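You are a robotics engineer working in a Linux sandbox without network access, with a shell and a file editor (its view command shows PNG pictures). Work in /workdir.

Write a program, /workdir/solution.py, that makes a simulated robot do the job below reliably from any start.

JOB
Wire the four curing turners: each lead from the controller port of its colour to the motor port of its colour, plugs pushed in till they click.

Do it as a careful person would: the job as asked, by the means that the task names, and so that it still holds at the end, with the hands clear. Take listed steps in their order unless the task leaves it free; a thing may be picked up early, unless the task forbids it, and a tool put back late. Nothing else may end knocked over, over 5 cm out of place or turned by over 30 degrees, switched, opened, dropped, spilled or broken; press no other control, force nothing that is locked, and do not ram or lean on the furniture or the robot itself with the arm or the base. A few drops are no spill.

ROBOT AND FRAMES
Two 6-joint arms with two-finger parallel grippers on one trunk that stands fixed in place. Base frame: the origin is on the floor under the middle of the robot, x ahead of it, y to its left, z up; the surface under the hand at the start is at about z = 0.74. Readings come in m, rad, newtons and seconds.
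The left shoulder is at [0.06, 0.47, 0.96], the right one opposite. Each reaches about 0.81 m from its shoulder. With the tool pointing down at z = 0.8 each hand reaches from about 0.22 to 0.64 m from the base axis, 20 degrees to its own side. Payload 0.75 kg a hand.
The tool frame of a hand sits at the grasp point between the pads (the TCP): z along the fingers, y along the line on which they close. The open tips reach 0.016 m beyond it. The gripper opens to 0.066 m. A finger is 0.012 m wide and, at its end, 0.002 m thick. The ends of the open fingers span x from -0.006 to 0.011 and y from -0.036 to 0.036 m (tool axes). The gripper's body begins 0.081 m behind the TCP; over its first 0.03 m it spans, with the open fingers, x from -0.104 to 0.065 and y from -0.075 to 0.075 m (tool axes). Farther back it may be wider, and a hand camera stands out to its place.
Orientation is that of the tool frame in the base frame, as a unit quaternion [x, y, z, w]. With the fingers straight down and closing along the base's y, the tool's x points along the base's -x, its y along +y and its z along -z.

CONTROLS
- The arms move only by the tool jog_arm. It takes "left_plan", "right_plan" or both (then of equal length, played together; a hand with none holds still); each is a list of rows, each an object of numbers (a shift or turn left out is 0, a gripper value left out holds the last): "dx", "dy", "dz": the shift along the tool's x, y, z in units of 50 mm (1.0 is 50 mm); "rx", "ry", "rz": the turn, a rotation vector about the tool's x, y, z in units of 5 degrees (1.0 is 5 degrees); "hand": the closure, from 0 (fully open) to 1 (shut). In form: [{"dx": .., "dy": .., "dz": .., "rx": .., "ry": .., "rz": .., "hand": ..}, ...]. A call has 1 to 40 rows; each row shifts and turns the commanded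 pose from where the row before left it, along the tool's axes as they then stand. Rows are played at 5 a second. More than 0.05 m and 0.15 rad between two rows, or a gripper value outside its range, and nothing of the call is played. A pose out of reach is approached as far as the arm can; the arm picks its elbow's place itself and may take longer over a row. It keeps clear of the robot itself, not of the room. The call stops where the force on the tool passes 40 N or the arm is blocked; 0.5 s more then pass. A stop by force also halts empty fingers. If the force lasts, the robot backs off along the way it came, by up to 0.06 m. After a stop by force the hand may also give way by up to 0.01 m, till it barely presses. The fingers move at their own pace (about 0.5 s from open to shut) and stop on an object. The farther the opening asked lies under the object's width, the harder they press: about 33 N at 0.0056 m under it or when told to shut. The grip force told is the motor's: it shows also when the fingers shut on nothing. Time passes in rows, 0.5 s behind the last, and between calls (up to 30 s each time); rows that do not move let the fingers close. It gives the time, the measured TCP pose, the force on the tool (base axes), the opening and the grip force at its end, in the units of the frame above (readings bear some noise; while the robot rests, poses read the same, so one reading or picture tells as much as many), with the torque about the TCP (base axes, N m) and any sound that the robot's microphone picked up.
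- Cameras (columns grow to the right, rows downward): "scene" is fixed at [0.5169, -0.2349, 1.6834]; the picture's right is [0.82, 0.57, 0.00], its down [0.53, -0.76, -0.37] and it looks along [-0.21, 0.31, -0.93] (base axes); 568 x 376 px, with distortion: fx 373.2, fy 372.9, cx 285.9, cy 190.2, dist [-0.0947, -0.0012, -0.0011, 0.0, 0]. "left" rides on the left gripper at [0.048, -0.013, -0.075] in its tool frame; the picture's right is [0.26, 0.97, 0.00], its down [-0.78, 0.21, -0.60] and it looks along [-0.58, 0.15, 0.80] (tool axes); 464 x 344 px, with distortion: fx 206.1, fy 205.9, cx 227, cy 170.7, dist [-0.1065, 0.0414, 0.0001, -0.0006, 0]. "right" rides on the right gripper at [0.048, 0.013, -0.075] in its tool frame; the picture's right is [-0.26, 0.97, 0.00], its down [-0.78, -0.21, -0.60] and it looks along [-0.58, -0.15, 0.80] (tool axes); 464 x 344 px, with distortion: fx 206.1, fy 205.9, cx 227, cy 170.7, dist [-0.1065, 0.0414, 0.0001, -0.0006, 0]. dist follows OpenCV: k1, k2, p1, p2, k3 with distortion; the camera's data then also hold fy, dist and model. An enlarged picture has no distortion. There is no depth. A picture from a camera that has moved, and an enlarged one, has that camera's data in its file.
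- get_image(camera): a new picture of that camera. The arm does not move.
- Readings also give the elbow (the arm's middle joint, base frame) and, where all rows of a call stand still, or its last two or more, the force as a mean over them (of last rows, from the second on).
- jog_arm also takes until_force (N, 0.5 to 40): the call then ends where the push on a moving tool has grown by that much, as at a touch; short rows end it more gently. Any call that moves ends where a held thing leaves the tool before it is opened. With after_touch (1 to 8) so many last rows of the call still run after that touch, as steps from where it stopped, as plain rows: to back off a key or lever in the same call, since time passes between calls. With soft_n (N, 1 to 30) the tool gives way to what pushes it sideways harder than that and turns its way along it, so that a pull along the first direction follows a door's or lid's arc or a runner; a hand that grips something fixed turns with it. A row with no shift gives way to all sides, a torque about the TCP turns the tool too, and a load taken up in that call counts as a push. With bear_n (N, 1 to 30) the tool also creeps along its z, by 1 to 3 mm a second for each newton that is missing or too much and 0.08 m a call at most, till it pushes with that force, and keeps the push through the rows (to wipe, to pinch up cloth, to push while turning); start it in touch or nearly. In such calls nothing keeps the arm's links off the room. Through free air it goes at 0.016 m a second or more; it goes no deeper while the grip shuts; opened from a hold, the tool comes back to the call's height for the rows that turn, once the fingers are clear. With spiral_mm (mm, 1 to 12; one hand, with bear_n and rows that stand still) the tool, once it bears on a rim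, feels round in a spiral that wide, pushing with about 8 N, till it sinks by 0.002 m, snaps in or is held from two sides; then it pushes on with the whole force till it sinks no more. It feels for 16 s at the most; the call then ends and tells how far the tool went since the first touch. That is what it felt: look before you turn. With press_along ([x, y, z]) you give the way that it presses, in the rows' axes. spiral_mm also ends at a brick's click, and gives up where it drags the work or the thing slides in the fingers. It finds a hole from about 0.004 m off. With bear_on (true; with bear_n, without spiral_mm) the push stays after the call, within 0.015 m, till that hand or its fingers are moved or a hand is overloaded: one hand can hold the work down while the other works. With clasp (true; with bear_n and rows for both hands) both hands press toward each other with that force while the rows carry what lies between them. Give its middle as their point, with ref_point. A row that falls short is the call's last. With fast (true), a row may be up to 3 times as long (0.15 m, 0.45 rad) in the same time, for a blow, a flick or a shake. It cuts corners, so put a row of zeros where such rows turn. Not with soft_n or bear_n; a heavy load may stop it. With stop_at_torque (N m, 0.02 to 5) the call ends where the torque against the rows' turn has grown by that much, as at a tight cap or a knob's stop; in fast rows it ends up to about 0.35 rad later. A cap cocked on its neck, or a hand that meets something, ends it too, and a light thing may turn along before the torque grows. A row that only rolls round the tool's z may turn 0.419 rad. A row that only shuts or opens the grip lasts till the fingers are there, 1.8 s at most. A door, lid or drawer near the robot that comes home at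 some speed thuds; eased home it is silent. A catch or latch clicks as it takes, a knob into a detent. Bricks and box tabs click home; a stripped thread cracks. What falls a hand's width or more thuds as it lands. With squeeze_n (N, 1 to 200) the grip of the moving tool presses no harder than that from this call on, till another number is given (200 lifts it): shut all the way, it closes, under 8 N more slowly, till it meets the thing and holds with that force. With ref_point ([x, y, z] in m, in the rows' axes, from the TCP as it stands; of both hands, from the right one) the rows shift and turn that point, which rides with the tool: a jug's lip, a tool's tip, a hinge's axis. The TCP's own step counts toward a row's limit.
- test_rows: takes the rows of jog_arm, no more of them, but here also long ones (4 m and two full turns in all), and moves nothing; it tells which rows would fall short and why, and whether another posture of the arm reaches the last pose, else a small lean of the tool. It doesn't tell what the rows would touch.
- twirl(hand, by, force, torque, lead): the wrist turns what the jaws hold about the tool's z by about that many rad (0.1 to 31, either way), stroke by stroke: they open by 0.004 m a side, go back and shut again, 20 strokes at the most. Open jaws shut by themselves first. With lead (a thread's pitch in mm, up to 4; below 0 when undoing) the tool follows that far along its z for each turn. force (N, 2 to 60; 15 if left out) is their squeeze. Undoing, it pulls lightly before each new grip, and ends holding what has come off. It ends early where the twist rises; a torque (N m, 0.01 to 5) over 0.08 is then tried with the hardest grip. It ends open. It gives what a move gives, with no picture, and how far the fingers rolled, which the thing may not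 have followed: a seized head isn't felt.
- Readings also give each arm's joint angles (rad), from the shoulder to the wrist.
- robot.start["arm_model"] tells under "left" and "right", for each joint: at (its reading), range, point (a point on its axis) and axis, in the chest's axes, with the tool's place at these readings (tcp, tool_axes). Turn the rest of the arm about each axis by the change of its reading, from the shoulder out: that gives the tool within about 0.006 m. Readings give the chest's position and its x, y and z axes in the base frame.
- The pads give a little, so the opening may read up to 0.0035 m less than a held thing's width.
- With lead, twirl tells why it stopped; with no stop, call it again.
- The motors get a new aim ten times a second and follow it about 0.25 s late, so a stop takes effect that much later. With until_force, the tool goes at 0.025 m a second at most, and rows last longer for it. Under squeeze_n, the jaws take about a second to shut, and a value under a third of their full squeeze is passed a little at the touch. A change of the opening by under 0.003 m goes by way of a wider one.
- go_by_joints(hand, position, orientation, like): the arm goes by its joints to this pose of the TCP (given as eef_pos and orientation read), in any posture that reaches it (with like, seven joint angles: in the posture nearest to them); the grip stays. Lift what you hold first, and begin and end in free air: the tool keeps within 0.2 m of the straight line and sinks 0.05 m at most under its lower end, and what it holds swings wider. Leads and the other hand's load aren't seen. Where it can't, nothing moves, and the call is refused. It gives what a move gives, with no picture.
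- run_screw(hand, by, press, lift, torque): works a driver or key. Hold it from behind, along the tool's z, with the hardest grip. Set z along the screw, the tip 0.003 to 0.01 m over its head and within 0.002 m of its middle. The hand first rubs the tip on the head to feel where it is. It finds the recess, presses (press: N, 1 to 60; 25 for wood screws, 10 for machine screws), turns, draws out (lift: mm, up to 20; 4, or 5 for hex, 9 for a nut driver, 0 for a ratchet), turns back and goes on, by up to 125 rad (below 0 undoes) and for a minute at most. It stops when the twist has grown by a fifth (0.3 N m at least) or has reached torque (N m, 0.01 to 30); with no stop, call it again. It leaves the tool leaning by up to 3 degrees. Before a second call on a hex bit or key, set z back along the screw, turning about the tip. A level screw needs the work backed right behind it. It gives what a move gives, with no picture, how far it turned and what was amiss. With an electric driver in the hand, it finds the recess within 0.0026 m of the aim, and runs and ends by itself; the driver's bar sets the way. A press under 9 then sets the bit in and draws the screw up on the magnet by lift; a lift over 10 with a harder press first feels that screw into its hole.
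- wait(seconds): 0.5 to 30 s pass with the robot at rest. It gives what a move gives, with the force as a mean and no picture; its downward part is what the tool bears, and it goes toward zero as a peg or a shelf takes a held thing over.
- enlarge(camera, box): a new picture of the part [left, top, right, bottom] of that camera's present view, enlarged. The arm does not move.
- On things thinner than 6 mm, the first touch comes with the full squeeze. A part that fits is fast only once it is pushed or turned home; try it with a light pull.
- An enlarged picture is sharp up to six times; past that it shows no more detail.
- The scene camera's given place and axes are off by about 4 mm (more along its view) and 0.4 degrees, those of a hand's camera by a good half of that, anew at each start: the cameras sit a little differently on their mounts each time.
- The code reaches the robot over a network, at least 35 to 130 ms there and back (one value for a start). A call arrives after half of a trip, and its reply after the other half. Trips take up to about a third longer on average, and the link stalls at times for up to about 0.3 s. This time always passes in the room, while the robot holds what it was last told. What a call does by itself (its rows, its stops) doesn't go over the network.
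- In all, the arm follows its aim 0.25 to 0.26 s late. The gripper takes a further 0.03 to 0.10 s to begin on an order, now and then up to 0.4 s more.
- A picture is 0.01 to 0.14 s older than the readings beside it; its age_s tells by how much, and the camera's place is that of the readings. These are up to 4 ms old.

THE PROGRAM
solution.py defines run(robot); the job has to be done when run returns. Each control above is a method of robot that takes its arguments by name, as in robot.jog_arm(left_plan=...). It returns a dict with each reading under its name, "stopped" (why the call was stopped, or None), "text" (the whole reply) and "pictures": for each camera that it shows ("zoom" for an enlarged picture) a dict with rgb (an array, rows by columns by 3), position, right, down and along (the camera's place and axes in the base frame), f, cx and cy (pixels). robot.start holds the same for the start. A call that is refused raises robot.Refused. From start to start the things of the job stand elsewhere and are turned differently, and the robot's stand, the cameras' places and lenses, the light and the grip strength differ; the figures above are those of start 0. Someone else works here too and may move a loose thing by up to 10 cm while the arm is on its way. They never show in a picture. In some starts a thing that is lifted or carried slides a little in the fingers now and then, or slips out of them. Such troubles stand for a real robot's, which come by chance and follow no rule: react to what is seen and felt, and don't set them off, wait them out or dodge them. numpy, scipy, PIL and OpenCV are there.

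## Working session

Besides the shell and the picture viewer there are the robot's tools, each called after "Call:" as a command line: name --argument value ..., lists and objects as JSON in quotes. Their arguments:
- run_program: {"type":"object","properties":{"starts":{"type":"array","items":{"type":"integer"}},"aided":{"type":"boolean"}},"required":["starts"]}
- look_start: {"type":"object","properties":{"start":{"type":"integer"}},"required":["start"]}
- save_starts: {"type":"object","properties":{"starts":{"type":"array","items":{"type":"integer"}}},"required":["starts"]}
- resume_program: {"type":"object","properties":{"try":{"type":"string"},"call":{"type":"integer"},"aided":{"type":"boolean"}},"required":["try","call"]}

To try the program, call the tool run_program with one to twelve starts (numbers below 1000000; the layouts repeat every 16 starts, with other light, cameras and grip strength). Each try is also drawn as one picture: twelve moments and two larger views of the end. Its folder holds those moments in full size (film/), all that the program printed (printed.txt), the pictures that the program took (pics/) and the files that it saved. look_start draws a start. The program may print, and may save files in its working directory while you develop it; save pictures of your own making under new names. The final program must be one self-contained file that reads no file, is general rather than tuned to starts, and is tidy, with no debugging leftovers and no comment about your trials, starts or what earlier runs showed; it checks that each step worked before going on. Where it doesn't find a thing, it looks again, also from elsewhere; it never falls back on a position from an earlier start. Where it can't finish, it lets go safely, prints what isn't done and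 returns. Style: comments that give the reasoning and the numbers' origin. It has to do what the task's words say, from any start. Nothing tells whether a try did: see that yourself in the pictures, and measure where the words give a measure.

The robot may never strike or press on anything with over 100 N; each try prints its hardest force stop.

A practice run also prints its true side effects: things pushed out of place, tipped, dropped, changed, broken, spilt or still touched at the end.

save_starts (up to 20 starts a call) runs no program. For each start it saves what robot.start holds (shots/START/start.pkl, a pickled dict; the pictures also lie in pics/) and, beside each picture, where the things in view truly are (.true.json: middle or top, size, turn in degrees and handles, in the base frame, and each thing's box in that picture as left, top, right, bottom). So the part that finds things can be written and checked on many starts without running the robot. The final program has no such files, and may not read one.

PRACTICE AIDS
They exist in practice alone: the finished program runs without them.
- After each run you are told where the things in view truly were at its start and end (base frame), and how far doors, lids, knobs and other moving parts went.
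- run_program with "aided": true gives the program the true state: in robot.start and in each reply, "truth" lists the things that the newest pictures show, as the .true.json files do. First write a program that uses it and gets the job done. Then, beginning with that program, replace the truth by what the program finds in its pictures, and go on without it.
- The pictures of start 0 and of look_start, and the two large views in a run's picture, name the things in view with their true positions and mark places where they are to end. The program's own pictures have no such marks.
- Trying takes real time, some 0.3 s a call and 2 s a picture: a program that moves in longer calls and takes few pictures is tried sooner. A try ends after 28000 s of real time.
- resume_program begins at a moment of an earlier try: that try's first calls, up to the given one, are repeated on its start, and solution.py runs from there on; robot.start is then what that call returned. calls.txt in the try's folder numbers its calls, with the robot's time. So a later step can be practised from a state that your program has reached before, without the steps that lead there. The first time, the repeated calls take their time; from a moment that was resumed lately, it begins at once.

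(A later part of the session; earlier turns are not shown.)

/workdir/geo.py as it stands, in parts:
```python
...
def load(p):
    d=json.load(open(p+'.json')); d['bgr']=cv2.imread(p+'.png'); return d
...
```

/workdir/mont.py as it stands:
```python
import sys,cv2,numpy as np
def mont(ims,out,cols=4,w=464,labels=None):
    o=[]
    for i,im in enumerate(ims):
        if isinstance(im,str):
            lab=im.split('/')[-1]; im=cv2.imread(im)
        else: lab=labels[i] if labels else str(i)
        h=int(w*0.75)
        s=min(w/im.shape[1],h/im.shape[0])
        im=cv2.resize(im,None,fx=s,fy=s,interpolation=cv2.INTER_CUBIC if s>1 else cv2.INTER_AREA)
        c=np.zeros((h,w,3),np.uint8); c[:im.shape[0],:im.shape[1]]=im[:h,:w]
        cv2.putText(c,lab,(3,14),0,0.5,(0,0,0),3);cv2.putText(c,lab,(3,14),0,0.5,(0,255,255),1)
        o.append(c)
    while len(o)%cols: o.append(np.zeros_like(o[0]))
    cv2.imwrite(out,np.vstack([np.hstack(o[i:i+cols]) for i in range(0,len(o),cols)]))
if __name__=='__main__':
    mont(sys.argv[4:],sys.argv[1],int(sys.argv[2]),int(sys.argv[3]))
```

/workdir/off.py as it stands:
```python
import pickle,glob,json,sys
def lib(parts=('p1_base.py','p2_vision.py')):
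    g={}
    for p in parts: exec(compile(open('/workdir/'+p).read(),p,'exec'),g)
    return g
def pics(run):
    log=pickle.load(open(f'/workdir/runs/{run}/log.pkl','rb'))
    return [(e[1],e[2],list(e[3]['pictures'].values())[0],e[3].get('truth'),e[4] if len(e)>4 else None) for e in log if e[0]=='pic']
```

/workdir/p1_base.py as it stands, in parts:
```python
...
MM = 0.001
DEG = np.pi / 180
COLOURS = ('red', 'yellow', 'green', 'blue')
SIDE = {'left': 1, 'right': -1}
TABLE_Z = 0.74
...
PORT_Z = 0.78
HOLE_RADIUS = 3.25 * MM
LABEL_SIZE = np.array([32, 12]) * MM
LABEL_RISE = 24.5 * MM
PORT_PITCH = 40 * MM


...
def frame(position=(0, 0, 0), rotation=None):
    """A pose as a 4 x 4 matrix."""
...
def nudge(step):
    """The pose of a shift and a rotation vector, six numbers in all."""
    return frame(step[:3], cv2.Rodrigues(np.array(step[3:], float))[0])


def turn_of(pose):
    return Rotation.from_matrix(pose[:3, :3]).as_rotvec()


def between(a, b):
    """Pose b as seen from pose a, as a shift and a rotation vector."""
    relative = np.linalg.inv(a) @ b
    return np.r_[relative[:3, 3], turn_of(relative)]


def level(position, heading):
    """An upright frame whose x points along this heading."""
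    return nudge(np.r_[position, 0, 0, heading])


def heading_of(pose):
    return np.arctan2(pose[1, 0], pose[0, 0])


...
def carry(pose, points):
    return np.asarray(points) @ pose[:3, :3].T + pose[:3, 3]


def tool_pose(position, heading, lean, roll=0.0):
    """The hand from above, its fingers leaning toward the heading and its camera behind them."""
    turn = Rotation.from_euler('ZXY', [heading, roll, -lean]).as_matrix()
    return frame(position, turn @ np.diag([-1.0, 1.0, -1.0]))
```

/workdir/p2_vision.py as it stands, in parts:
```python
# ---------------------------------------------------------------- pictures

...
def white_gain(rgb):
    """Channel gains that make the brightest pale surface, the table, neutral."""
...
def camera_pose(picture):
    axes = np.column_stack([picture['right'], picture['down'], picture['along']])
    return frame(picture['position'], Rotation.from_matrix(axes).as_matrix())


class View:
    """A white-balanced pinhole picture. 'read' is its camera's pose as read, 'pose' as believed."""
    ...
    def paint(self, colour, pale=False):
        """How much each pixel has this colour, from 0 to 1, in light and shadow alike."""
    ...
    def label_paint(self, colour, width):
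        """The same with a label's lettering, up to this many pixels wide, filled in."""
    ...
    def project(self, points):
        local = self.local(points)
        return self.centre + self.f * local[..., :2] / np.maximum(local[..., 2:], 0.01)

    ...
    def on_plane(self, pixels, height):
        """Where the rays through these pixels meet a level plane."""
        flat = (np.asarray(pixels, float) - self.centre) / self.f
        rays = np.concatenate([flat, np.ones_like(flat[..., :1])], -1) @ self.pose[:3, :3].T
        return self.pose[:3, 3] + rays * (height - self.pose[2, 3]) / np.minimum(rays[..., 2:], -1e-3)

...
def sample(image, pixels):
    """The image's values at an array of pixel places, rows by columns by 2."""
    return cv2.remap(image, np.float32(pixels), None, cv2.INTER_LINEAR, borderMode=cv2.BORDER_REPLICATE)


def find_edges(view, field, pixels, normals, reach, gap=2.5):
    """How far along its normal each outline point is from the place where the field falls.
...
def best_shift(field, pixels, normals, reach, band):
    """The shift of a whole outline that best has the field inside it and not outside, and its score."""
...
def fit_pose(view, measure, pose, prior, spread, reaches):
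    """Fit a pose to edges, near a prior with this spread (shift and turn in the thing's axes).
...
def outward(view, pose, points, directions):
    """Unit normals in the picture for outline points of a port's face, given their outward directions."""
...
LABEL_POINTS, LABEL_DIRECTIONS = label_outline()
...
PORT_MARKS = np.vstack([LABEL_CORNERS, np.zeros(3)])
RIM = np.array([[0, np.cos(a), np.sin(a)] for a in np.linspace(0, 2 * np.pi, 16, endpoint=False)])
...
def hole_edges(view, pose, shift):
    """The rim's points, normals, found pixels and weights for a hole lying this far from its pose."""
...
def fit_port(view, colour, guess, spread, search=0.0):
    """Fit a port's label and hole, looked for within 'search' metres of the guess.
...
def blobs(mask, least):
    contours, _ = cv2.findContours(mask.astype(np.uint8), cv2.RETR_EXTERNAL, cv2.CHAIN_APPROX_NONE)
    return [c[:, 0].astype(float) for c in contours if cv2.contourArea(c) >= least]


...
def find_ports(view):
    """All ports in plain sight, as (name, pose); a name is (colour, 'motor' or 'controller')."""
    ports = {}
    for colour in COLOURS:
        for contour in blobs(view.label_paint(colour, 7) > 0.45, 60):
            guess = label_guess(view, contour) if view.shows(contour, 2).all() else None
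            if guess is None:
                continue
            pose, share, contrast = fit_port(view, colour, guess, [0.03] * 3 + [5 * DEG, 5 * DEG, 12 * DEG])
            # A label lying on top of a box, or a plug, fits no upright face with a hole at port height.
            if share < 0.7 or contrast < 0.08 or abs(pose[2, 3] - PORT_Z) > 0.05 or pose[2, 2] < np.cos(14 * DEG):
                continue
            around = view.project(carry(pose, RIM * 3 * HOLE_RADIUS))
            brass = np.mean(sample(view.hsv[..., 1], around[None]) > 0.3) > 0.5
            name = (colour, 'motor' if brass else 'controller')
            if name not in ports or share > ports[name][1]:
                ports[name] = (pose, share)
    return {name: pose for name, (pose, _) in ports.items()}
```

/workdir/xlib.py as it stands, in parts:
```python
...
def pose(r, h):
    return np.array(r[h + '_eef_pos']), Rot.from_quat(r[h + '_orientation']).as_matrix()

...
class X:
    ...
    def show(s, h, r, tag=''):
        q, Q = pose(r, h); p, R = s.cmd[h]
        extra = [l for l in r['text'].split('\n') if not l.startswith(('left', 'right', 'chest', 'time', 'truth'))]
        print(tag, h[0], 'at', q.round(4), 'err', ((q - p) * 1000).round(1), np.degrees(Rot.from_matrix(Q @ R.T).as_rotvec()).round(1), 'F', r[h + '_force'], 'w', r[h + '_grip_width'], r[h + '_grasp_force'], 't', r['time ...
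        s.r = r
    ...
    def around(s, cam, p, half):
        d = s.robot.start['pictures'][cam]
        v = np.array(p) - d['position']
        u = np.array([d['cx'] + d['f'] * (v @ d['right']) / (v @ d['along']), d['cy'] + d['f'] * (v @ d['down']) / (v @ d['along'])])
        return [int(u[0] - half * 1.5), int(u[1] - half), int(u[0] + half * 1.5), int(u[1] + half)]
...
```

```bash
cd /workdir; python3 - <<'EOF'
s=open('p1_base.py').read()
s=s.replace('''PORT_PITCH = 40 * MM
''','''
# A plug's frame: origin in the middle of its body, x toward the barrel.
BODY = np.array([30.5, 15, 15]) * MM
BODY_ROUNDING = 2.7 * MM
BOOT_LENGTH, BOOT_RADII = 10.5 * MM, (4.6 * MM, 3.0 * MM)
BARREL_LENGTH = 9.5 * MM
TIP = BODY[0] / 2 + BARREL_LENGTH
LYING_Z = TABLE_Z + BODY[2] / 2
''')
open('p1_base.py','w').write(s)
s=open('p2_vision.py').read()
s=s.replace('''            around = view.project(carry(pose, RIM * 3 * HOLE_RADIUS))
            brass = np.mean(sample(view.hsv[..., 1], around[None]) > 0.3) > 0.5
            name = (colour, 'motor' if brass else 'controller')
''','''            around = sample(view.hsv, view.project(carry(pose, RIM * 3 * HOLE_RADIUS))[None])[0]
            brass = np.mean(around[:, 1] * around[:, 2] > 0.3 * (around[:, 2] + 15))
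            if 0.25 < brass < 0.7:
                continue
            name = (colour, 'motor' if brass > 0.5 else 'controller')
''').replace("for contour in blobs(view.label_paint(colour, 7) > 0.45, 60):","for contour in blobs(view.label_paint(colour, 7) > 0.45, 200):")
s+='''# ---------------------------------------------------------------- plugs

def plug_parts():
    """Points on the plug's rounded body and on its boot; each part is convex."""
    angles = np.linspace(0, np.pi / 2, 5)
    corner = np.unique(np.round([[np.cos(a) * np.cos(e), np.sin(a) * np.cos(e), np.sin(e)]
                                 for a in angles for e in angles], 9), axis=0)
    corner = BODY / 2 + BODY_ROUNDING * (corner - 1)
    body = np.vstack([corner * [i, j, k] for i in (-1, 1) for j in (-1, 1) for k in (-1, 1)])
    boot = np.vstack([RIM * radius - [BODY[0] / 2 + back, 0, 0]
                      for radius, back in zip(BOOT_RADII, (0, BOOT_LENGTH))])
    return body, boot


PLUG_PARTS = plug_parts()


def plug_outline(view, pose):
    """Points on the outline of a plug's coloured parts, in its frame, and their normals in the picture."""
    hulls = []
    for part in PLUG_PARTS:
        pixels = np.float32(view.project(carry(pose, part)))
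        order = cv2.convexHull(pixels, returnPoints=False)[:, 0]
        hulls.append((part[order], pixels[order]))
    all_points, all_normals = [], []
    for (points, pixels), (_, other), count in zip(hulls, hulls[::-1], (72, 28)):
        sides = np.roll(pixels, -1, 0) - pixels
        lengths = np.linalg.norm(sides, axis=1) + 1e-9
        ends = np.cumsum(lengths)
        places = (np.arange(count) + 0.5) * ends[-1] / count
        side = np.searchsorted(ends, places)
        share = (1 - (ends[side] - places) / lengths[side])[:, None]
        keep = np.array([cv2.pointPolygonTest(other, tuple(map(float, pixel)), True) < -0.3 * MM * view.scale(
            pose[:3, 3]) for pixel in pixels[side] + share * sides[side]])
        points = points[side] * (1 - share) + np.roll(points, -1, 0)[side] * share
        # The boot's far end runs into the cable and shows no edge.
        keep &= points[:, 0] > -BODY[0] / 2 - BOOT_LENGTH + 0.5 * MM
        all_points.append(points[keep])
        all_normals.append((sides[side, ::-1] * [1, -1] / lengths[side, None])[keep])
    return np.vstack(all_points), np.vstack(all_normals)


def match_plug(view, colour, guesses, search):
    """Of these poses, each shifted by up to 'search' metres, the one whose outline suits best, and its score."""
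    best = (guesses[0], -1.0)
    for guess in guesses:
        scale = view.scale(guess[:3, 3])
        points, normals = plug_outline(view, guess)
        shift, score = best_shift(view.paint(colour), view.project(carry(guess, points)), normals,
                                  search * scale, max(1.0, 1.5 * MM * scale))
        if score > best[1]:
            best = (shifted(view, guess, shift), score)
    return best


def fit_plug(view, colour, pose, prior, spread, held=False):
    """Fit a plug's outline; returns the pose and the share of the outline found."""
    scale = view.scale(pose[:3, 3])

    def measure(pose, reach):
        points, normals = plug_outline(view, pose)
        if held:
            # The finger on the camera's side hides that flank.
            camera_side = np.sign(carry(np.linalg.inv(pose), view.pose[:3, 3])[1])
            keep = (points[:, 1] * camera_side < 4.5 * MM) | (points[:, 0] < -BODY[0] / 2 + 3 * MM)
            points, normals = points[keep], normals[keep]
        pixels = view.project(carry(pose, points))
        distance, weight = find_edges(view, view.paint(colour), pixels, normals, reach,
                                      np.clip(0.8 * MM * scale, 1, 2.5))
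        return points, normals, pixels + distance[:, None] * normals, weight

    reaches = [max(1.5, size * MM * scale) for size in (3, 2, 1.2, 0.7, 0.5)]
    return fit_pose(view, measure, pose, prior, spread, reaches)[:2]


'''
open('p2_vision.py','w').write(s)
EOF
cat > p3_motion.py <<'EOF'
# ---------------------------------------------------------------- arms

SHOULDER = np.array([0.06, 0.47, 0.96])
WRIST_BEHIND_TCP = 0.2
OPEN_WIDTH = 0.066


def wrist_reach(name, tool):
    """How far the wrist lies from the shoulder; the stretched arm is 0.605 m long."""
    return np.linalg.norm(tool[:3, 3] - WRIST_BEHIND_TCP * tool[:3, 2] - SHOULDER * [1, SIDE[name], 1])


def plan_rows(start, goals, stride):
    """Rows that lead in straight lines from one pose through the others."""
    rows = []
    for goal in goals:
        way = between(start, goal)
        count = int(max(1, np.ceil(np.linalg.norm(way[:3]) / stride), np.ceil(np.linalg.norm(way[3:]) / 0.13)))
        for i in range(count):
            shift = Rotation.from_rotvec(way[3:] * i / count).inv().apply(way[:3] / count)
            values = np.r_[shift / 0.05, way[3:] / count / (5 * DEG)]
            rows.append(dict(zip(('dx', 'dy', 'dz', 'rx', 'ry', 'rz'), map(float, values))))
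        start = goal
    return rows


class Arm:
    """One arm with its camera. Poses are as believed: the readings with their error taken out."""

    def __init__(self, robot, name):
        self.robot, self.name, self.side = robot, name, SIDE[name]
        self.error = np.zeros(6)
        self.note(robot.start)
        picture = robot.start['pictures'][name]
        self.mount = np.linalg.inv(self.read) @ camera_pose(picture)
        self.gain = white_gain(picture['rgb'])
        self.lens = picture

    def note(self, reply):
        self.read = frame(reply[self.name + '_eef_pos'],
                          Rotation.from_quat(reply[self.name + '_orientation']).as_matrix())
        self.force = np.array(reply[self.name + '_force'])
        self.width = reply[self.name + '_grip_width']
        return reply

    @staticmethod
    def corrected(read, error):
        """The readings err by a shift and by a turn about the TCP, nearly the same all over the table."""
        return frame(read[:3, 3] + error[:3], nudge(error)[:3, :3] @ read[:3, :3])

    @property
    def pose(self):
        return self.corrected(self.read, self.error)

    def rows(self, goals, stride):
        return plan_rows(self.read, [self.corrected(goal, -self.error) for goal in goals], stride)

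    def jog(self, rows, **options):
        for first in range(0, len(rows), 40):
            reply = self.note(self.robot.jog_arm(**{self.name + '_plan': rows[first:first + 40]}, **options))
            if reply['stopped']:
                break
        return reply

    def move(self, *goals, width=None, stride=0.03, rest=1, **options):
        """Go through these poses; a last row at rest lets the arm catch up before a picture."""
        rows = self.rows(goals, stride) + [{'dx': 0.0} for _ in range(rest)]
        if width is not None:
            rows[0]['hand'] = 1 - width / OPEN_WIDTH
        return self.jog(rows, **options)

    def settle(self, goal, tolerance, tries=4):
        """Friction leaves the tool some millimetres off its aim, so the rest is asked for again."""
        for _ in range(tries):
            off = between(self.pose, goal)
            if np.linalg.norm(off[:3]) < tolerance and np.linalg.norm(off[3:]) < 1.5 * DEG:
                break
            if self.move(goal, stride=0.02, rest=0)['stopped']:
                break

    def grip(self, width):
        return self.jog([{'hand': 1 - width / OPEN_WIDTH}])

    def shifted(self, shift):
        return frame(shift) @ self.pose

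    def look(self, box=None):
        """A view through the hand's camera, of a box in its picture or of all of it."""
        if box is None:
            picture = self.robot.get_image(camera=self.name)['pictures'][self.name]
        else:
            picture = self.robot.enlarge(camera=self.name, box=[int(v) for v in box])['pictures']['zoom']
        view = View(picture, self.gain)
        self.read = view.read @ np.linalg.inv(self.mount)
        view.pose = self.pose @ self.mount
        return view

    def look_at(self, points, margin):
        """An enlarged view of these points with a margin in metres."""
        local = carry(np.linalg.inv(self.pose @ self.mount), np.atleast_2d(points))
        return self.look(box_around(self.lens, local, margin))


def box_around(lens, local, margin):
    """The box in a camera's picture around points given in its frame."""
    depth = np.maximum(local[:, 2:], 0.03)
    flat = local[:, :2] / depth
    square = np.minimum(np.sum(flat ** 2, axis=1, keepdims=True), 2)
    flat = flat * (1 + lens['dist'][0] * square + lens['dist'][1] * square ** 2)
    pixels = [lens['cx'], lens['cy']] + lens['f'] * flat
    size = np.array(lens['rgb'].shape[1::-1])
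    low = np.clip((pixels - lens['f'] * margin / depth).min(0), 0, size - 40)
    high = np.clip((pixels + lens['f'] * margin / depth).max(0), low + 40, size)
    return np.r_[low, high]


def move_both(arms, goals):
    plans = {name: arms[name].rows([goal], 0.04) for name, goal in goals.items()}
    length = min(40, max(map(len, plans.values())) + 1)
    robot = next(iter(arms.values())).robot
    reply = robot.jog_arm(**{name + '_plan': (rows + [{'dx': 0.0}] * length)[:length] for name, rows in plans.items()})
    for arm in arms.values():
        arm.note(reply)


# ---------------------------------------------------------------- survey

def calibrate(arms, sightings):
    """Solve for the ports' poses and both arms' reading errors together.

    A sighting is (arm, number of its stop, view, port name, pixels of the label's corners and the hole).
    The ports stand upright at one height and nearly in one row, which shows how each camera truly leans.
    """
    names = sorted({s[3] for s in sightings})
    stops = sorted({s[1] for s in sightings})
    hands = list(arms)

    def unpack(x):
        row, ports, errors, wobble = np.split(x, np.cumsum([2, 3 * len(names), 12]))
        line = level([row[0], 0, PORT_Z], row[1])
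        own = ports.reshape(-1, 3)
        poses = {name: line @ level([p[0], p[1], 0], p[2]) for name, p in zip(names, own)}
        return poses, own, errors.reshape(2, 6), wobble.reshape(-1, 6)

    def seen(x):
        poses, _, errors, wobble = unpack(x)
        for arm, stop, view, name, pixels in sightings:
            error = errors[hands.index(arm.name)] + wobble[stops.index(stop)]
            camera = Arm.corrected(view.read @ np.linalg.inv(arm.mount), error) @ arm.mount
            local = carry(np.linalg.inv(camera) @ poses[name], PORT_MARKS)
            yield (view.centre + view.f * local[:, :2] / local[:, 2:] - pixels).ravel()

    def misfit(x, trust):
        _, own, errors, wobble = unpack(x)
        return np.concatenate([t * off for t, off in zip(trust, seen(x))] + [
            own[:, 0] / (2 * MM), own[:, 2] / (1 * DEG),
            (errors / np.repeat([6 * MM, 4 * DEG], 3)).ravel(),
            (wobble / np.repeat([2 * MM, 0.7 * DEG], 3)).ravel()])

    rough = {name: np.median([view.on_plane(pixels[4], PORT_Z) for _, _, view, n, pixels in sightings if n == name],
                             axis=0) for name in names}
    x = np.r_[np.median([p[0] for p in rough.values()]), 0, np.ravel([[0, rough[n][1], 0] for n in names]),
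              np.zeros(12 + 6 * len(stops))]
    trust = np.full(len(sightings), 0.1)
    # Tighten step by step, and let sightings that disagree with the rest count less and less.
    for slack in (8, 3, 1, 0.6, 0.6):
        x = least_squares(misfit, x, args=(trust,), x_scale='jac', max_nfev=6).x
        off = np.array([np.sqrt(np.mean(part ** 2)) for part in seen(x)])
        trust = 1 / slack / (1 + (off / slack) ** 2)
    poses, _, errors, _ = unpack(x)
    for name, error in zip(hands, errors):
        arms[name].error = error
    return {name: poses[name] for s, o in zip(sightings, off) for name in [s[3]] if o < 2.5}


def parking(arm):
    return tool_pose([0.30, 0.36 * arm.side, 0.95], 0, 20 * DEG)


def survey_ports(arms):
    """Find the eight ports and calibrate the arms on them."""
    sightings, ports = [], {}
    # Each round looks from other places: (x, how far to the arm's own side, z, lean).
    rounds = [[(0.37, 0.02, 0.92, 45), (0.37, 0.20, 0.92, 45)],
              [(0.40, 0.10, 0.88, 45), (0.40, 0.30, 0.88, 45)],
              [(0.33, -0.04, 0.93, 50), (0.35, 0.15, 0.95, 38)]]
    for number, stops in enumerate(rounds):
        for arm in arms.values():
            for x, y, z, lean in stops:
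                # The camera sits rolled by 15 degrees; turning against that lays the row along the free top band.
                arm.move(tool_pose([x, y * arm.side, z], 0, lean * DEG) @ nudge([0, 0, 0, 0, 0, 10 * DEG * arm.side]),
                         width=OPEN_WIDTH, stride=0.04, rest=2)
                for left in (20, 147, 274):
                    view = arm.look([left, 5, left + 170, 132])
                    sightings += [(arm, (number, arm.name, y), view, name, view.project(carry(pose, PORT_MARKS)))
                                  for name, pose in find_ports(view).items()]
            arm.move(parking(arm), stride=0.04, rest=0)
        if all(len({s[3] for s in sightings if s[0] is arm}) >= 3 for arm in arms.values()):
            ports = calibrate(arms, sightings)
            if len(ports) == 2 * len(COLOURS):
                break
    return ports


EOF
cat > build.sh <<'EOF'
#!/bin/bash
# build.sh [extra files...] : parts + extras -> solution.py
cd /workdir; cat p[1-9]_*.py "$@" > solution.py; python3 -m py_compile solution.py
EOF
chmod +x build.sh
cat > x_survey.py <<'EOF'
def run(robot):
    import pickle, time
    arms = {name: Arm(robot, name) for name in SIDE}
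    move_both(arms, {n: parking(a) for n, a in arms.items()})
    cal = globals()['calibrate']
    def spy(arms, sightings):
        t = time.process_time()
        r = cal(arms, sightings)
        pickle.dump([(s[0].name, s[1], s[2].read, s[2].f, s[2].centre, s[3], s[4]) for s in sightings], open('sight.pkl', 'wb'))
        print(len(sightings), 'sightings', ''.join(sorted(s[3][0][0].upper() if s[3][1] == 'motor' else s[3][0][0] for s in sightings)), round(time.process_time() - t, 1), 's')
        return r
    globals()['calibrate'] = spy
    ports = survey_ports(arms)
    c = np.mean([p[:3, 3] for p in ports.values()], 0)
    row = level(c, np.median([heading_of(p) for p in ports.values()]))
    open('res.txt', 'w').write(f"{len(ports)} centre {c.round(4)} head {heading_of(row)/DEG:.1f} " + ' '.join(f'{n[0][0]}{n[1][0]}{between(row, p)[:2].round(4)*1000}' for n, p in ports.items())
        + '\n    ' + ' '.join(f'{n} {(a.error[:3]*1000).round(1)} {(a.error[3:]/DEG).round(1)}' for n, a in arms.items()) + '\n')
    pickle.dump((ports, {n: a.error for n, a in arms.items()}), open('cal.pkl', 'wb'))
EOF
./build.sh x_survey.py
```

```text
(no output)
```

Call:
run_program --starts '[0,9,6,12]'

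```text
start 0: the program ran to its end; ended at 21 s after 19 calls; force stops 0; side effects: none; picture: runs/007_start0/film.png
truly, at the start (base frame, m): green lead middle [0.37, 0.199, 0.744]; green plug middle [0.47, 0.241, 0.747], turned -85.0 degrees; green plug middle [0.476, 0.175, 0.747], turned -86.0 degrees; blue lead middle [0.341, 0.121, 0.744]; blue plug middle [0.45, 0.125, 0.748], turned -106.0 degrees; blue plug middle [0.432, 0.061, 0.747], turned -106.0 degrees; yellow lead middle [0.306, -0.048, 0.743]; yellow plug middle [0.413, -0.031, 0.747], turned -99.0 degrees; yellow plug middle [0.403, -0.097, 0.747], turned -99.0 degrees; red lead middle [0.296, -0.219, 0.743]; red plug middle [0.384, -0.155, 0.747], turned -72.0 degrees; red plug middle [0.405, -0.218, 0.747], turned -72.0 degrees
truly, at the end (base frame, m): green lead middle [0.37, 0.199, 0.744]; green plug middle [0.47, 0.241, 0.747], turned -85.0 degrees; green plug middle [0.476, 0.175, 0.747], turned -86.0 degrees; blue lead middle [0.341, 0.121, 0.744]; blue plug middle [0.45, 0.125, 0.748], turned -106.0 degrees; blue plug middle [0.432, 0.061, 0.747], turned -106.0 degrees; yellow lead middle [0.306, -0.048, 0.743]; yellow plug middle [0.413, -0.031, 0.747], turned -99.0 degrees; yellow plug middle [0.403, -0.097, 0.747], turned -99.0 degrees; red lead middle [0.296, -0.219, 0.743]; red plug middle [0.384, -0.155, 0.747], turned -72.0 degrees; red plug middle [0.405, -0.218, 0.747], turned -72.0 degrees
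27 sightings BBBGGGRRRYYYbbbbggggrrryyyy 8.8 s

start 9: the program ran to its end; ended at 20 s after 19 calls; force stops 0; side effects: none; picture: runs/007_start9/film.png
truly, at the start (base frame, m): green lead middle [0.378, 0.209, 0.743]; green plug middle [0.457, 0.284, 0.747], turned -65.0 degrees; green plug middle [0.485, 0.224, 0.747], turned -65.0 degrees; blue lead middle [0.291, 0.037, 0.743]; blue plug middle [0.371, 0.112, 0.747], turned -65.0 degrees; blue plug middle [0.399, 0.052, 0.747], turned -64.0 degrees; yellow lead middle [0.367, -0.01, 0.746]; yellow plug middle [0.472, 0.031, 0.747], turned -88.0 degrees; yellow plug middle [0.474, -0.035, 0.747], turned -88.0 degrees; red lead middle [0.374, -0.257, 0.743]; red plug middle [0.471, -0.208, 0.747], turned -81.0 degrees; red plug middle [0.481, -0.273, 0.747], turned -81.0 degrees
truly, at the end (base frame, m): green lead middle [0.378, 0.209, 0.743]; green plug middle [0.457, 0.284, 0.747], turned -65.0 degrees; green plug middle [0.485, 0.224, 0.747], turned -65.0 degrees; blue lead middle [0.291, 0.037, 0.743]; blue plug middle [0.371, 0.112, 0.747], turned -65.0 degrees; blue plug middle [0.399, 0.052, 0.747], turned -64.0 degrees; yellow lead middle [0.367, -0.01, 0.746]; yellow plug middle [0.472, 0.031, 0.747], turned -88.0 degrees; yellow plug middle [0.474, -0.035, 0.747], turned -88.0 degrees; red lead middle [0.374, -0.257, 0.743]; red plug middle [0.471, -0.208, 0.747], turned -81.0 degrees; red plug middle [0.481, -0.273, 0.747], turned -81.0 degrees
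27 sightings BBBBBGGGRRRYbbbbggggrrryyyy 7.2 s

start 6: the program ran to its end; ended at 20 s after 19 calls; force stops 0; side effects: none; picture: runs/007_start6/film.png
truly, at the start (base frame, m): green lead middle [0.278, 0.116, 0.745]; green plug middle [0.374, 0.166, 0.747], turned -78.0 degrees; green plug middle [0.387, 0.103, 0.748], turned -84.0 degrees; blue lead middle [0.284, 0.041, 0.743]; blue plug middle [0.393, 0.041, 0.747], turned -107.0 degrees; blue plug middle [0.373, -0.022, 0.747], turned -107.0 degrees; yellow lead middle [0.292, -0.149, 0.743]; yellow plug middle [0.4, -0.134, 0.747], turned -100.0 degrees; yellow plug middle [0.389, -0.199, 0.747], turned -100.0 degrees; red lead middle [0.292, -0.346, 0.743]; red plug middle [0.398, -0.319, 0.747], turned -93.0 degrees; red plug middle [0.394, -0.385, 0.747], turned -93.0 degrees
truly, at the end (base frame, m): green lead middle [0.278, 0.116, 0.745]; green plug middle [0.374, 0.166, 0.747], turned -78.0 degrees; green plug middle [0.387, 0.103, 0.748], turned -84.0 degrees; blue lead middle [0.284, 0.041, 0.743]; blue plug middle [0.393, 0.041, 0.747], turned -107.0 degrees; blue plug middle [0.373, -0.022, 0.747], turned -107.0 degrees; yellow lead middle [0.292, -0.149, 0.743]; yellow plug middle [0.4, -0.134, 0.747], turned -100.0 degrees; yellow plug middle [0.389, -0.199, 0.747], turned -100.0 degrees; red lead middle [0.292, -0.346, 0.743]; red plug middle [0.398, -0.319, 0.747], turned -93.0 degrees; red plug middle [0.394, -0.385, 0.747], turned -93.0 degrees
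20 sightings BBGRRRYbbbbgggrrryyy 6.6 s

start 12: the program ran to its end; ended at 21 s after 19 calls; force stops 0; side effects: none; picture: runs/007_start12/film.png
truly, at the start (base frame, m): green lead middle [0.326, 0.367, 0.743]; green plug middle [0.435, 0.373, 0.747], turned -105.0 degrees; green plug middle [0.418, 0.309, 0.747], turned -105.0 degrees; blue lead middle [0.329, 0.177, 0.743]; blue plug middle [0.42, 0.229, 0.747], turned -74.0 degrees; blue plug middle [0.441, 0.172, 0.747], turned -82.0 degrees; yellow lead middle [0.323, 0.04, 0.743]; yellow plug middle [0.432, 0.062, 0.747], turned -94.0 degrees; yellow plug middle [0.421, -0.002, 0.747], turned -100.0 degrees; red lead middle [0.336, -0.074, 0.743]; red plug middle [0.445, -0.067, 0.747], turned -104.0 degrees; red plug middle [0.428, -0.131, 0.747], turned -105.0 degrees
truly, at the end (base frame, m): green lead middle [0.326, 0.367, 0.743]; green plug middle [0.435, 0.373, 0.747], turned -105.0 degrees; green plug middle [0.418, 0.309, 0.747], turned -105.0 degrees; blue lead middle [0.329, 0.177, 0.743]; blue plug middle [0.42, 0.229, 0.747], turned -74.0 degrees; blue plug middle [0.441, 0.172, 0.747], turned -82.0 degrees; yellow lead middle [0.323, 0.04, 0.743]; yellow plug middle [0.432, 0.062, 0.747], turned -94.0 degrees; yellow plug middle [0.421, -0.002, 0.747], turned -100.0 degrees; red lead middle [0.336, -0.074, 0.743]; red plug middle [0.445, -0.067, 0.747], turned -104.0 degrees; red plug middle [0.428, -0.131, 0.747], turned -105.0 degrees
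26 sightings BBBBGGGRRYbbbbbgggrrryyyyy 7.4 s
```

```bash
cd /workdir; cat runs/007*/res.txt; python3 mont.py v/a.png 6 300 $(ls runs/007_start9/pics/*zoom.png | head -12)
```

```text
8 centre [0.5203 0.0225 0.78  ] head -0.1 gm[   0.  -247.7] bm[   0.  -156.7] rc[-0.1 60.6] yc[-0.1 20.2] gc[ -0.  -20.2] bc[ -0.  -60.6] rm[ -0.  156.6] ym[1.000e-01 2.478e+02]
    left [ 0.8 -7.1  7.2] [-0.3 -0.8 -1.4] right [-0.8  7.1  9.3] [-2.1 -2.7  2.3]
8 centre [0.5208 0.1179 0.78  ] head 0.3 gm[ 2.000e-01 -2.476e+02] bm[   0.  -156.5] yc[-0.1 20.3] gc[ -0.  -20.1] bc[  0.  -60.5] rm[-1.000e-01  1.565e+02] rc[-0.  60.6] ym[-1.000e-01  2.473e+02]
    left [2.9 4.4 1.7] [-0.9  2.2  4.1] right [-2.9 -4.4  3.2] [-1.3 -0.4  1.2]
8 centre [ 0.4648 -0.0754  0.78  ] head 0.6 rc[-0.1 60.6] yc[-0.1 20.3] gc[ -0. -20.] bc[  0.  -60.3] rm[ -0.2 156.3] ym[-2.00e-01  2.47e+02] bm[   0.2 -156.3] gm[   0.4 -247.6]
    left [3.  8.8 1.2] [ 4.5  1.2 -0. ] right [-3.  -8.8 -1.3] [ 2.   1.5 -3.6]
8 centre [0.5225 0.0325 0.78  ] head 0.0 gm[ 2.000e-01 -2.473e+02] bm[ 1.000e-01 -1.563e+02] rc[-0.1 60.6] yc[-0.1 20.2] gc[ -0.  -20.1] bc[ -0.  -60.4] rm[-1.000e-01  1.563e+02] ym[-1.000e-01  2.469e+02]
    left [-3.9  1.6  4.9] [-1.4 -0.5 -0. ] right [ 3.9 -1.6 -0.1] [-1.3  1.9 -0.8]
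```

View /workdir/v/a.png

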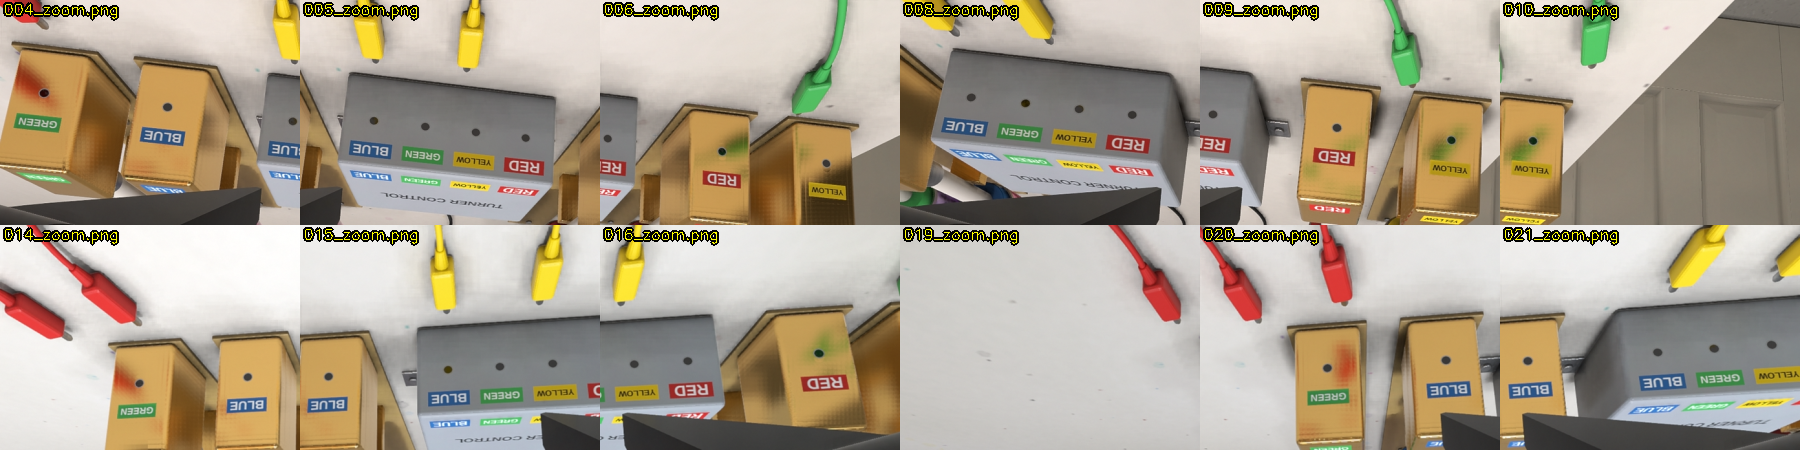

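```bash
cd /workdir; cat > /tmp/t4.py <<'EOF'
import sys; sys.path.insert(0,'/workdir')
from off import *
g=lib(); globals().update(g); np.set_printoptions(suppress=True,linewidth=200)
D=[]; Y=dict(red=.06,yellow=.02,green=-.02,blue=-.06)
def files(run):
    for f in sorted(glob.glob(f'runs/{run}/pics/*zoom.json')):
        p=json.load(open(f)); p['rgb']=cv2.imread(f[:-4]+'png')[:,:,::-1]; yield p
for run in ['007_start0','007_start9','007_start12','006_start3','006_start13','003_start0']:
    for p in files(run):
        if p['rgb'].shape[1]!=464: continue
        v=View(p,white_gain(cv2.imread(f'runs/{run}/pics/000_right.png')[:,:,::-1]))
        P={n[0]:T for n,T in find_ports(v).items() if n[1]=='controller'}
        if len(P)<2: continue
        M=[]
        for c,T in P.items():
            pix,n=outward(v,T,LABEL_POINTS,LABEL_DIRECTIONS); sc=v.scale(T[:3,3])
            d,w=find_edges(v,v.label_paint(c,2*int(1.3*MM*sc)+3),pix,n,1.5,np.clip(1.2*MM*sc,1,2.5))
            M.append((c,n,pix+d[:,None]*n,w,hole_edges(v,T,np.zeros(2))))
        D.append((v,T@frame([0,-Y[c],0]),M,sc))
print(len(D),[round(d[3]/1000,1) for d in D])
def res(x):
    W,H,rise,proud,r,b,b2=x[:7]; out=[]
    for k,(v,T,M,sc) in enumerate(D):
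        T=T@nudge(x[7+6*k:][:6])
        for c,n,f,w,(hp,hn,hf,hw) in M:
            L=LABEL_POINTS.copy(); L[:,2]=(L[:,2]-LABEL_RISE)*H*MM/LABEL_SIZE[1]+rise*MM; L[:,1]=L[:,1]*W*MM/LABEL_SIZE[0]+Y[c]; L[:,0]=-proud*MM
            out+=[(np.sum((v.project(carry(T,L))-f)*n,1)+b)*w,(np.sum((v.project(carry(T,RIM*r*MM+[0,Y[c],0]))-hf)*hn,1)+b2)*hw]
    return np.concatenate(out)
s=least_squares(res,np.r_[32,12,24.5,0,3.25,0,0,np.zeros(6*len(D))],loss='soft_l1',f_scale=0.15,x_scale='jac',max_nfev=25)
print(s.x[:7].round(3),np.median(np.abs(s.fun)))
EOF
time python3 /tmp/t4.py
```

```text
25 [np.float64(2.0), np.float64(2.0), np.float64(2.0), np.float64(2.0), np.float64(2.0), np.float64(2.0), np.float64(2.0), np.float64(2.0), np.float64(2.0), np.float64(2.0), np.float64(1.9), np.float64(2.1), np.float64(2.1), np.float64(2.0), np.float64(1.7), np.float64(3.1), np.float64(1.5), np.float64(1.3), np.float64(1.4), np.float64(1.5), np.float64(1.4), np.float64(1.5), np.float64(2.6), np.float64(2.1), np.float64(2.1)]
[31.89  11.944 24.016 -0.148  3.343 -0.101 -0.274] 0.054625480924935466
real	0m47.474s
user	0m49.938s
sys	0m0.824s
```

```bash
cd /workdir; sed -i 's/^LABEL_SIZE = .*/LABEL_SIZE = np.array([31.85, 11.9]) * MM/; s/^LABEL_RISE = .*/LABEL_RISE = 24 * MM/' p1_base.py
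cat > x_ins.py <<'EOF'
LEAN = 22 * DEG
def grasp_pose(plug, lean):
    lowest = 16 * MM * np.cos(lean) + 11 * MM * np.sin(lean)
    heading = heading_of(plug)
    return tool_pose(carry(level(plug[:3, 3], heading), [-4 * MM, 0, lowest - BODY[2] / 2]), heading, lean)
def fmt(T): return f'{(T[:3,3]*1000).round(1)} {(turn_of(T)/DEG).round(1)}'
def extra(r): return [l for l in r['text'].split('\n') if not l.startswith(('left', 'right', 'chest', 'time', 'truth'))]
def tru(robot, colour, near):
    T = [t for t in robot.last.get('truth', []) if t['name'] == colour + ' plug']
    t = min(T, key=lambda t: np.linalg.norm(np.array(t['centre']) - near))
    return t['centre'], t.get('yaw', 0) + 90, t.get('tilt')
class Spy:
    def __init__(s, r): s.r = r; s.start = r.start; s.Refused = r.Refused; s.last = r.start
    def __getattr__(s, n):
        def f(**k):
            r = getattr(s.r, n)(**k)
            if r.get('truth'): s.last = r
            return r
        return f
def xpick(arm, colour, plug):
    arm.move(frame([0, 0, 0.04]) @ grasp_pose(plug, LEAN), width=0.030, rest=2)
    view = arm.look_at(plug[:3, 3], 0.035)
    guess, score = match_plug(view, colour, [plug @ level([0, 0, 0], a * DEG) for a in (-10, 0, 10)], 0.02)
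    plug, share = fit_plug(view, colour, guess, level([*view.on_plane(view.project(guess[:3, 3]), LYING_Z)], heading_of(guess)), [0.01, 0.01, 0.004, 3 * DEG, 3 * DEG, 15 * DEG])
    print('hover', fmt(plug), round(score, 2), round(share, 2), tru(arm.robot, colour, plug[:3, 3]))
    goal = grasp_pose(plug, LEAN)
    arm.settle(frame([0, 0, 0.018]) @ goal, 1.5 * MM)
    r = arm.move(frame([0, 0, -0.008]) @ goal, stride=0.005, rest=0, until_force=6)
    print('touch', between(goal, arm.pose).round(4), r['stopped'] is not None)
    arm.move(arm.shifted([0, 0, 1.5 * MM]), rest=0)
    arm.grip(0)
    held = np.linalg.inv(arm.pose) @ plug
    flat = np.linalg.inv(goal) @ level(plug[:3, 3], heading_of(plug))
    flat[[0, 2], 3] = held[[0, 2], 3]
    print('width', arm.width, 'held', fmt(np.linalg.inv(flat) @ held))
    arm.move(arm.shifted([0, 0, 0.04]), rest=0)
    return flat
def xsee(arm, colour, held, port, flat):
    view = arm.look_at(np.vstack([carry(port, PORT_MARKS), carry(arm.pose @ held, [[-0.022, 0, 0]])]), 0.008)
    guess, score = match_plug(view, colour, [arm.pose @ held], 0.005)
    plug, share = fit_plug(view, colour, guess, arm.pose @ flat, [0.003, 0.0025, 0.003, 1 * DEG, 3 * DEG, 1 * DEG], held=True)
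    seen, pshare, con = fit_port(view, colour, port, [0.008] * 3 + [1.5 * DEG] * 3, 0.012)
    held = np.linalg.inv(arm.pose) @ plug
    rel = between(seen, plug @ frame([TIP, 0, 0]))
    print('see plug', fmt(np.linalg.inv(flat) @ held), round(share, 2), 'port', fmt(seen), round(pshare, 2), round(con, 2), 'tip', (rel[:3] * 1000).round(1), (rel[3:] / DEG).round(1), tru(arm.robot, colour, plug[:3, 3]))
    return held, seen
def at_port(port, held, gap, roll, off=(0, 0)):
    return port @ nudge([-TIP - gap, *off, roll, 0, 0]) @ np.linalg.inv(held)
def run(robot):
    import pickle
    np.set_printoptions(suppress=True)
    robot = Spy(robot)
    arms = {name: Arm(robot, name) for name in SIDE}
    ports, err = pickle.load(open('/workdir/runs/007_start0/cal.pkl', 'rb'))
    for n in arms: arms[n].error = err[n]
    move_both(arms, {n: parking(a) for n, a in arms.items()})
    for name, colour, plug, kind in [('left', 'blue', level([0.432, 0.061, LYING_Z], -16 * DEG), None), ('left', 'green', level([0.476, 0.175, LYING_Z], 4 * DEG), 'controller'), ('right', 'yellow', level([0.413, -0.031, LYING_Z], -9 * DEG), 'controller')][1:]:
        arm = arms[name]
        held = flat = xpick(arm, colour, plug)
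        port = ports[colour, kind]
        roll = next(r for r in np.arange(0, 40, 2) * DEG * -arm.side if wrist_reach(name, at_port(port, held, -BARREL_LENGTH, r)) < 0.575)
        print('roll', roll / DEG)
        arm.move(frame([0, 0, 0.01]) @ at_port(port, held, 0.04, roll), at_port(port, held, 0.025, roll), rest=2)
        for gap in (0.010, 0.008, 0.008):
            held, port = xsee(arm, colour, held, port, flat)
            arm.settle(at_port(port, held, gap, roll), 0.6 * MM)
        held, port = xsee(arm, colour, held, port, flat)
        def rep(r):
            rel = between(port, arm.pose @ held @ frame([TIP, 0, 0]))
            print('  tip', (rel[:3] * 1000).round(1), (rel[3:] / DEG).round(1), 'F', arm.force, arm.width, extra(r))
        for k in range(7):
            rep(arm.move(arm.shifted(port[:3, 0] * 0.004), stride=0.002, rest=0, until_force=20))
        xsee(arm, colour, held, port, flat)
        rep(arm.grip(0.026))
        arm.move(arm.shifted([-0.02, 0, 0.04]), rest=2)
        arm.look_at(port[:3, 3], 0.04); print(tru(robot, colour, port[:3, 3]))
        arm.move(parking(arm))
EOF
./build.sh x_ins.py
```

```text
(no output)
```

Call:
run_program --starts '[0]' --aided true

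```text
start 0: the program ran to its end; ended at 76 s after 75 calls; force stops 0; side effects: none; picture: runs/008_start0/film.png
truly, at the start (base frame, m): green lead middle [0.37, 0.199, 0.744]; green plug middle [0.47, 0.241, 0.747], turned -85.0 degrees; green plug middle [0.476, 0.175, 0.747], turned -86.0 degrees; blue lead middle [0.341, 0.121, 0.744]; blue plug middle [0.45, 0.125, 0.748], turned -106.0 degrees; blue plug middle [0.432, 0.061, 0.747], turned -106.0 degrees; yellow lead middle [0.306, -0.048, 0.743]; yellow plug middle [0.413, -0.031, 0.747], turned -99.0 degrees; yellow plug middle [0.403, -0.097, 0.747], turned -99.0 degrees; red lead middle [0.296, -0.219, 0.743]; red plug middle [0.384, -0.155, 0.747], turned -72.0 degrees; red plug middle [0.405, -0.218, 0.747], turned -72.0 degrees
truly, at the end (base frame, m): green lead middle [0.401, 0.091, 0.75]; green plug middle [0.473, 0.231, 0.747], turned -39.0 degrees; green plug middle [0.503, 0.004, 0.779], turned -87.0 degrees; blue lead middle [0.336, 0.039, 0.744]; blue plug middle [0.435, -0.026, 0.748], turned -127.0 degrees; blue plug middle [0.399, -0.017, 0.747], turned -116.0 degrees; yellow lead middle [0.305, -0.05, 0.743]; yellow plug middle [0.411, -0.038, 0.747], turned -101.0 degrees; yellow plug middle [0.403, -0.097, 0.747], turned -99.0 degrees; red lead middle [0.296, -0.219, 0.743]; red plug middle [0.384, -0.155, 0.747], turned -72.0 degrees; red plug middle [0.405, -0.218, 0.747], turned -72.0 degrees
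p [-7.9  0.6 -0.6] [-8.   0.1 -0. ] ([0.484, 0.006, 0.781], 0.0, 90)
  tip [-6.4  0.4 -0.5] [-7.9  0.3  0.4] F [-12.2  13.    1. ] 0.0137 []
  tip [-2.  -0.2 -0.7] [-7.9  0.3  0.4] F [-11.8  13.4   2. ] 0.0137 []
  tip [ 2.6  0.5 -0.7] [-7.9  0.3  0.4] F [-12.1  13.1   2.6] 0.0137 []
  tip [ 4.1 -0.5 -1.3] [-7.8  0.6  0.1] F [-14.8  15.2   1.3] 0.0137 []
  tip [ 6.1 -0.5 -1.2] [-7.6  0.7  0.3] F [-17.6  18.8   5.8] 0.0137 []
  tip [ 8.7 -0.8 -1.3] [-7.4  1.   0.3] F [-22.2  21.2   7.1] 0.0137 []
  tip [10.8 -0.7 -1.9] [-7.2  1.1  0.2] F [-20.7  20.7   7. ] 0.0137 []
see plug [ 0.6 -0.8  3.2] [-0.7  1.6  0.3] 0.82 port [523.6   2.1 784.3] [-0.7 -0.  -0.8] 0.68 0.15 tip [ 5.7 -1.4 -0.7] [-7.2  3.5  0.1] ([0.503, 0.005, 0.78], 0.0, 89)
  tip [19.2  0.4 -1.6] [-8.   0.3  0.2] F [-8.2 10.4  2.8] 0.026 ['heard: snap']
([0.504, 0.006, 0.78], -4.0, 89)
hover [410.7 -35.5 750.4] [ -0.9  -0.9 -11.1] 0.8 0.81 ([0.411, -0.037, 0.747], -11.0, 90)
touch [-0.0079 -0.0003 -0.0179  0.0011 -0.0032  0.0028] True
width 0.0 held [ 0.   0.2 -0. ] [-0.8 -0.8  0.2]
roll 20.0
see plug [-2.3 -0.5 -3.5] [-0. -0. -0.] 0.0 port [511.8  38.3 766.5] [ 0.  0. -0.] 0.0 0.0 tip [-21.    8.7  28.4] [20.9 -0.4  0. ] ([0.411, -0.038, 0.747], -11.0, 90)
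see plug [-5.8 -4.1 -8. ] [-0. -0. -0.] 0.0 port [500.8  35.5 756.1] [ 0.   0.1 -0.1] 0.0 0.08 tip [-1.4 -0.2  3.7] [19.6  0.1  0.1] ([0.411, -0.038, 0.747], -11.0, 90)
see plug [ -9.4  -7.9 -12.7] [-0. -0. -0.] 0.0 port [491.9  30.8 742.6] [ 0.   0.1 -0.1] 0.0 0.0 tip [-5.8  3.7  7.6] [20.2  0.5  0.1] ([0.411, -0.038, 0.747], -11.0, 90)
see plug [-13.  -11.6 -17.3] [-0. -0. -0.] 0.0 port [483.3  26.2 729.2] [ 0.   0.1 -0.1] 0.0 0.0 tip [-3.5  2.7  8. ] [19.8 -0.1 -0.2] ([0.411, -0.038, 0.747], -11.0, 90)
  tip [-4.9  1.7  6.9] [19.6  0.1 -0.5] F [-1.9 -1.7 -3.7] 0.0 []
  tip [-0.1  4.7 13.7] [20.1 -0.1 -0.2] F [-7.4 -7.8  0.2] 0.0 []
  tip [ 4.1  5.8 18.2] [20.5 -0.3 -0.1] F [ -9.6 -10.7   2.2] 0.0 []
  tip [ 8.9  6.1 18.5] [20.5 -0.3 -0.1] F [-10.2 -11.2   2.7] 0.0 []
  tip [11.7  6.1 18.5] [20.5 -0.3 -0.1] F [-10.2 -10.6   2.5] 0.0 []
  tip [16.5  6.7 18.6] [20.6 -0.5 -0. ] F [-10.8 -11.5   2.8] 0.0 []
  tip [19.7  6.6 18.6] [20.4 -0.3 -0. ] F [-11.7 -11.9   2.7] 0.0 []
see plug [-16.7 -15.4 -22. ] [-0. -0. -0.] 0.0 port [474.6  21.7 715.4] [ 0.   0.1 -0.1] 0.0 0.0 tip [25.2  9.3 26.7] [20.4 -0.3 -0. ] ([0.411, -0.038, 0.747], -11.0, 90)
  tip [18.  12.7 21.5] [21.  -0.3  0.5] F [-6.6 -5.4  3.3] 0.0255 []
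([0.411, -0.038, 0.747], -11.0, 90)
```

```bash
cd /workdir; head -20 runs/008_start0/printed.txt | cut -c1-260; python3 mont.py v/a.png 5 380 $(ls runs/008_start0/pics/*zoom.png) runs/008_start0/film/$(ls runs/008_start0/film | tail -1)
```

```text
hover [476.3 172.  750.6] [-0.4 -2.2  4.4] 0.87 0.86 ([0.476, 0.175, 0.747], 4.0, 90)
touch [-0.0017 -0.0011 -0.0013  0.0052 -0.0052 -0.0004] True
width 0.0138 held [0.  1.2 0. ] [-0.2 -1.8  0.2]
roll -8.0
see plug [ 0.8 -0.5  2.9] [-0.6  0.1  0.6] 0.93 port [519.    1.4 784.9] [-0.5  0.1 -0.2] 0.68 0.47 tip [-23.9   0.4   4.9] [-7.8 -0.   0.4] ([0.469, 0.005, 0.786], 1.0, 91)
see plug [ 1.3 -0.5  2.5] [-0.7 -0.4  0.4] 0.91 port [518.6   1.5 785.3] [-0.6  0.1 -0.5] 0.66 0.54 tip [-7.9  0.7  0. ] [-7.9 -0.5  0.3] ([0.484, 0.006, 0.781], 0.0, 91)
see plug [ 1.4 -0.5  2.4] [-0.8 -0.8  0.3] 0.93 port [518.7   1.4 785.3] [-0.8 -0.  -0.8] 0.64 0.52 tip [-8.2  0.9 -0.1] [-7.7 -0.8  0.6] ([0.484, 0.006, 0.781], 1.0, 91)
see plug [ 1.4 -0.5  2.4] [-0.7 -0.6  0.3] 0.96 port [518.7   1.9 785.2] [-0.6  0.2 -0.8] 0.64 0.5 tip [-7.9  0.6 -0.6] [-8.   0.1 -0. ] ([0.484, 0.006, 0.781], 0.0, 90)
  tip [-6.4  0.4 -0.5] [-7.9  0.3  0.4] F [-12.2  13.    1. ] 0.0137 []
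  tip [-2.  -0.2 -0.7] [-7.9  0.3  0.4] F [-11.8  13.4   2. ] 0.0137 []
  tip [ 2.6  0.5 -0.7] [-7.9  0.3  0.4] F [-12.1  13.1   2.6] 0.0137 []
  tip [ 4.1 -0.5 -1.3] [-7.8  0.6  0.1] F [-14.8  15.2   1.3] 0.0137 []
  tip [ 6.1 -0.5 -1.2] [-7.6  0.7  0.3] F [-17.6  18.8   5.8] 0.0137 []
  tip [ 8.7 -0.8 -1.3] [-7.4  1.   0.3] F [-22.2  21.2   7.1] 0.0137 []
  tip [10.8 -0.7 -1.9] [-7.2  1.1  0.2] F [-20.7  20.7   7. ] 0.0137 []
see plug [ 0.6 -0.8  3.2] [-0.7  1.6  0.3] 0.82 port [523.6   2.1 784.3] [-0.7 -0.  -0.8] 0.68 0.15 tip [ 5.7 -1.4 -0.7] [-7.2  3.5  0.1] ([0.503, 0.005, 0.78], 0.0, 89)
  tip [19.2  0.4 -1.6] [-8.   0.3  0.2] F [-8.2 10.4  2.8] 0.026 ['heard: snap']
([0.504, 0.006, 0.78], -4.0, 89)
hover [410.7 -35.5 750.4] [ -0.9  -0.9 -11.1] 0.8 0.81 ([0.411, -0.037, 0.747], -11.0, 90)
touch [-0.0079 -0.0003 -0.0179  0.0011 -0.0032  0.0028] True
```

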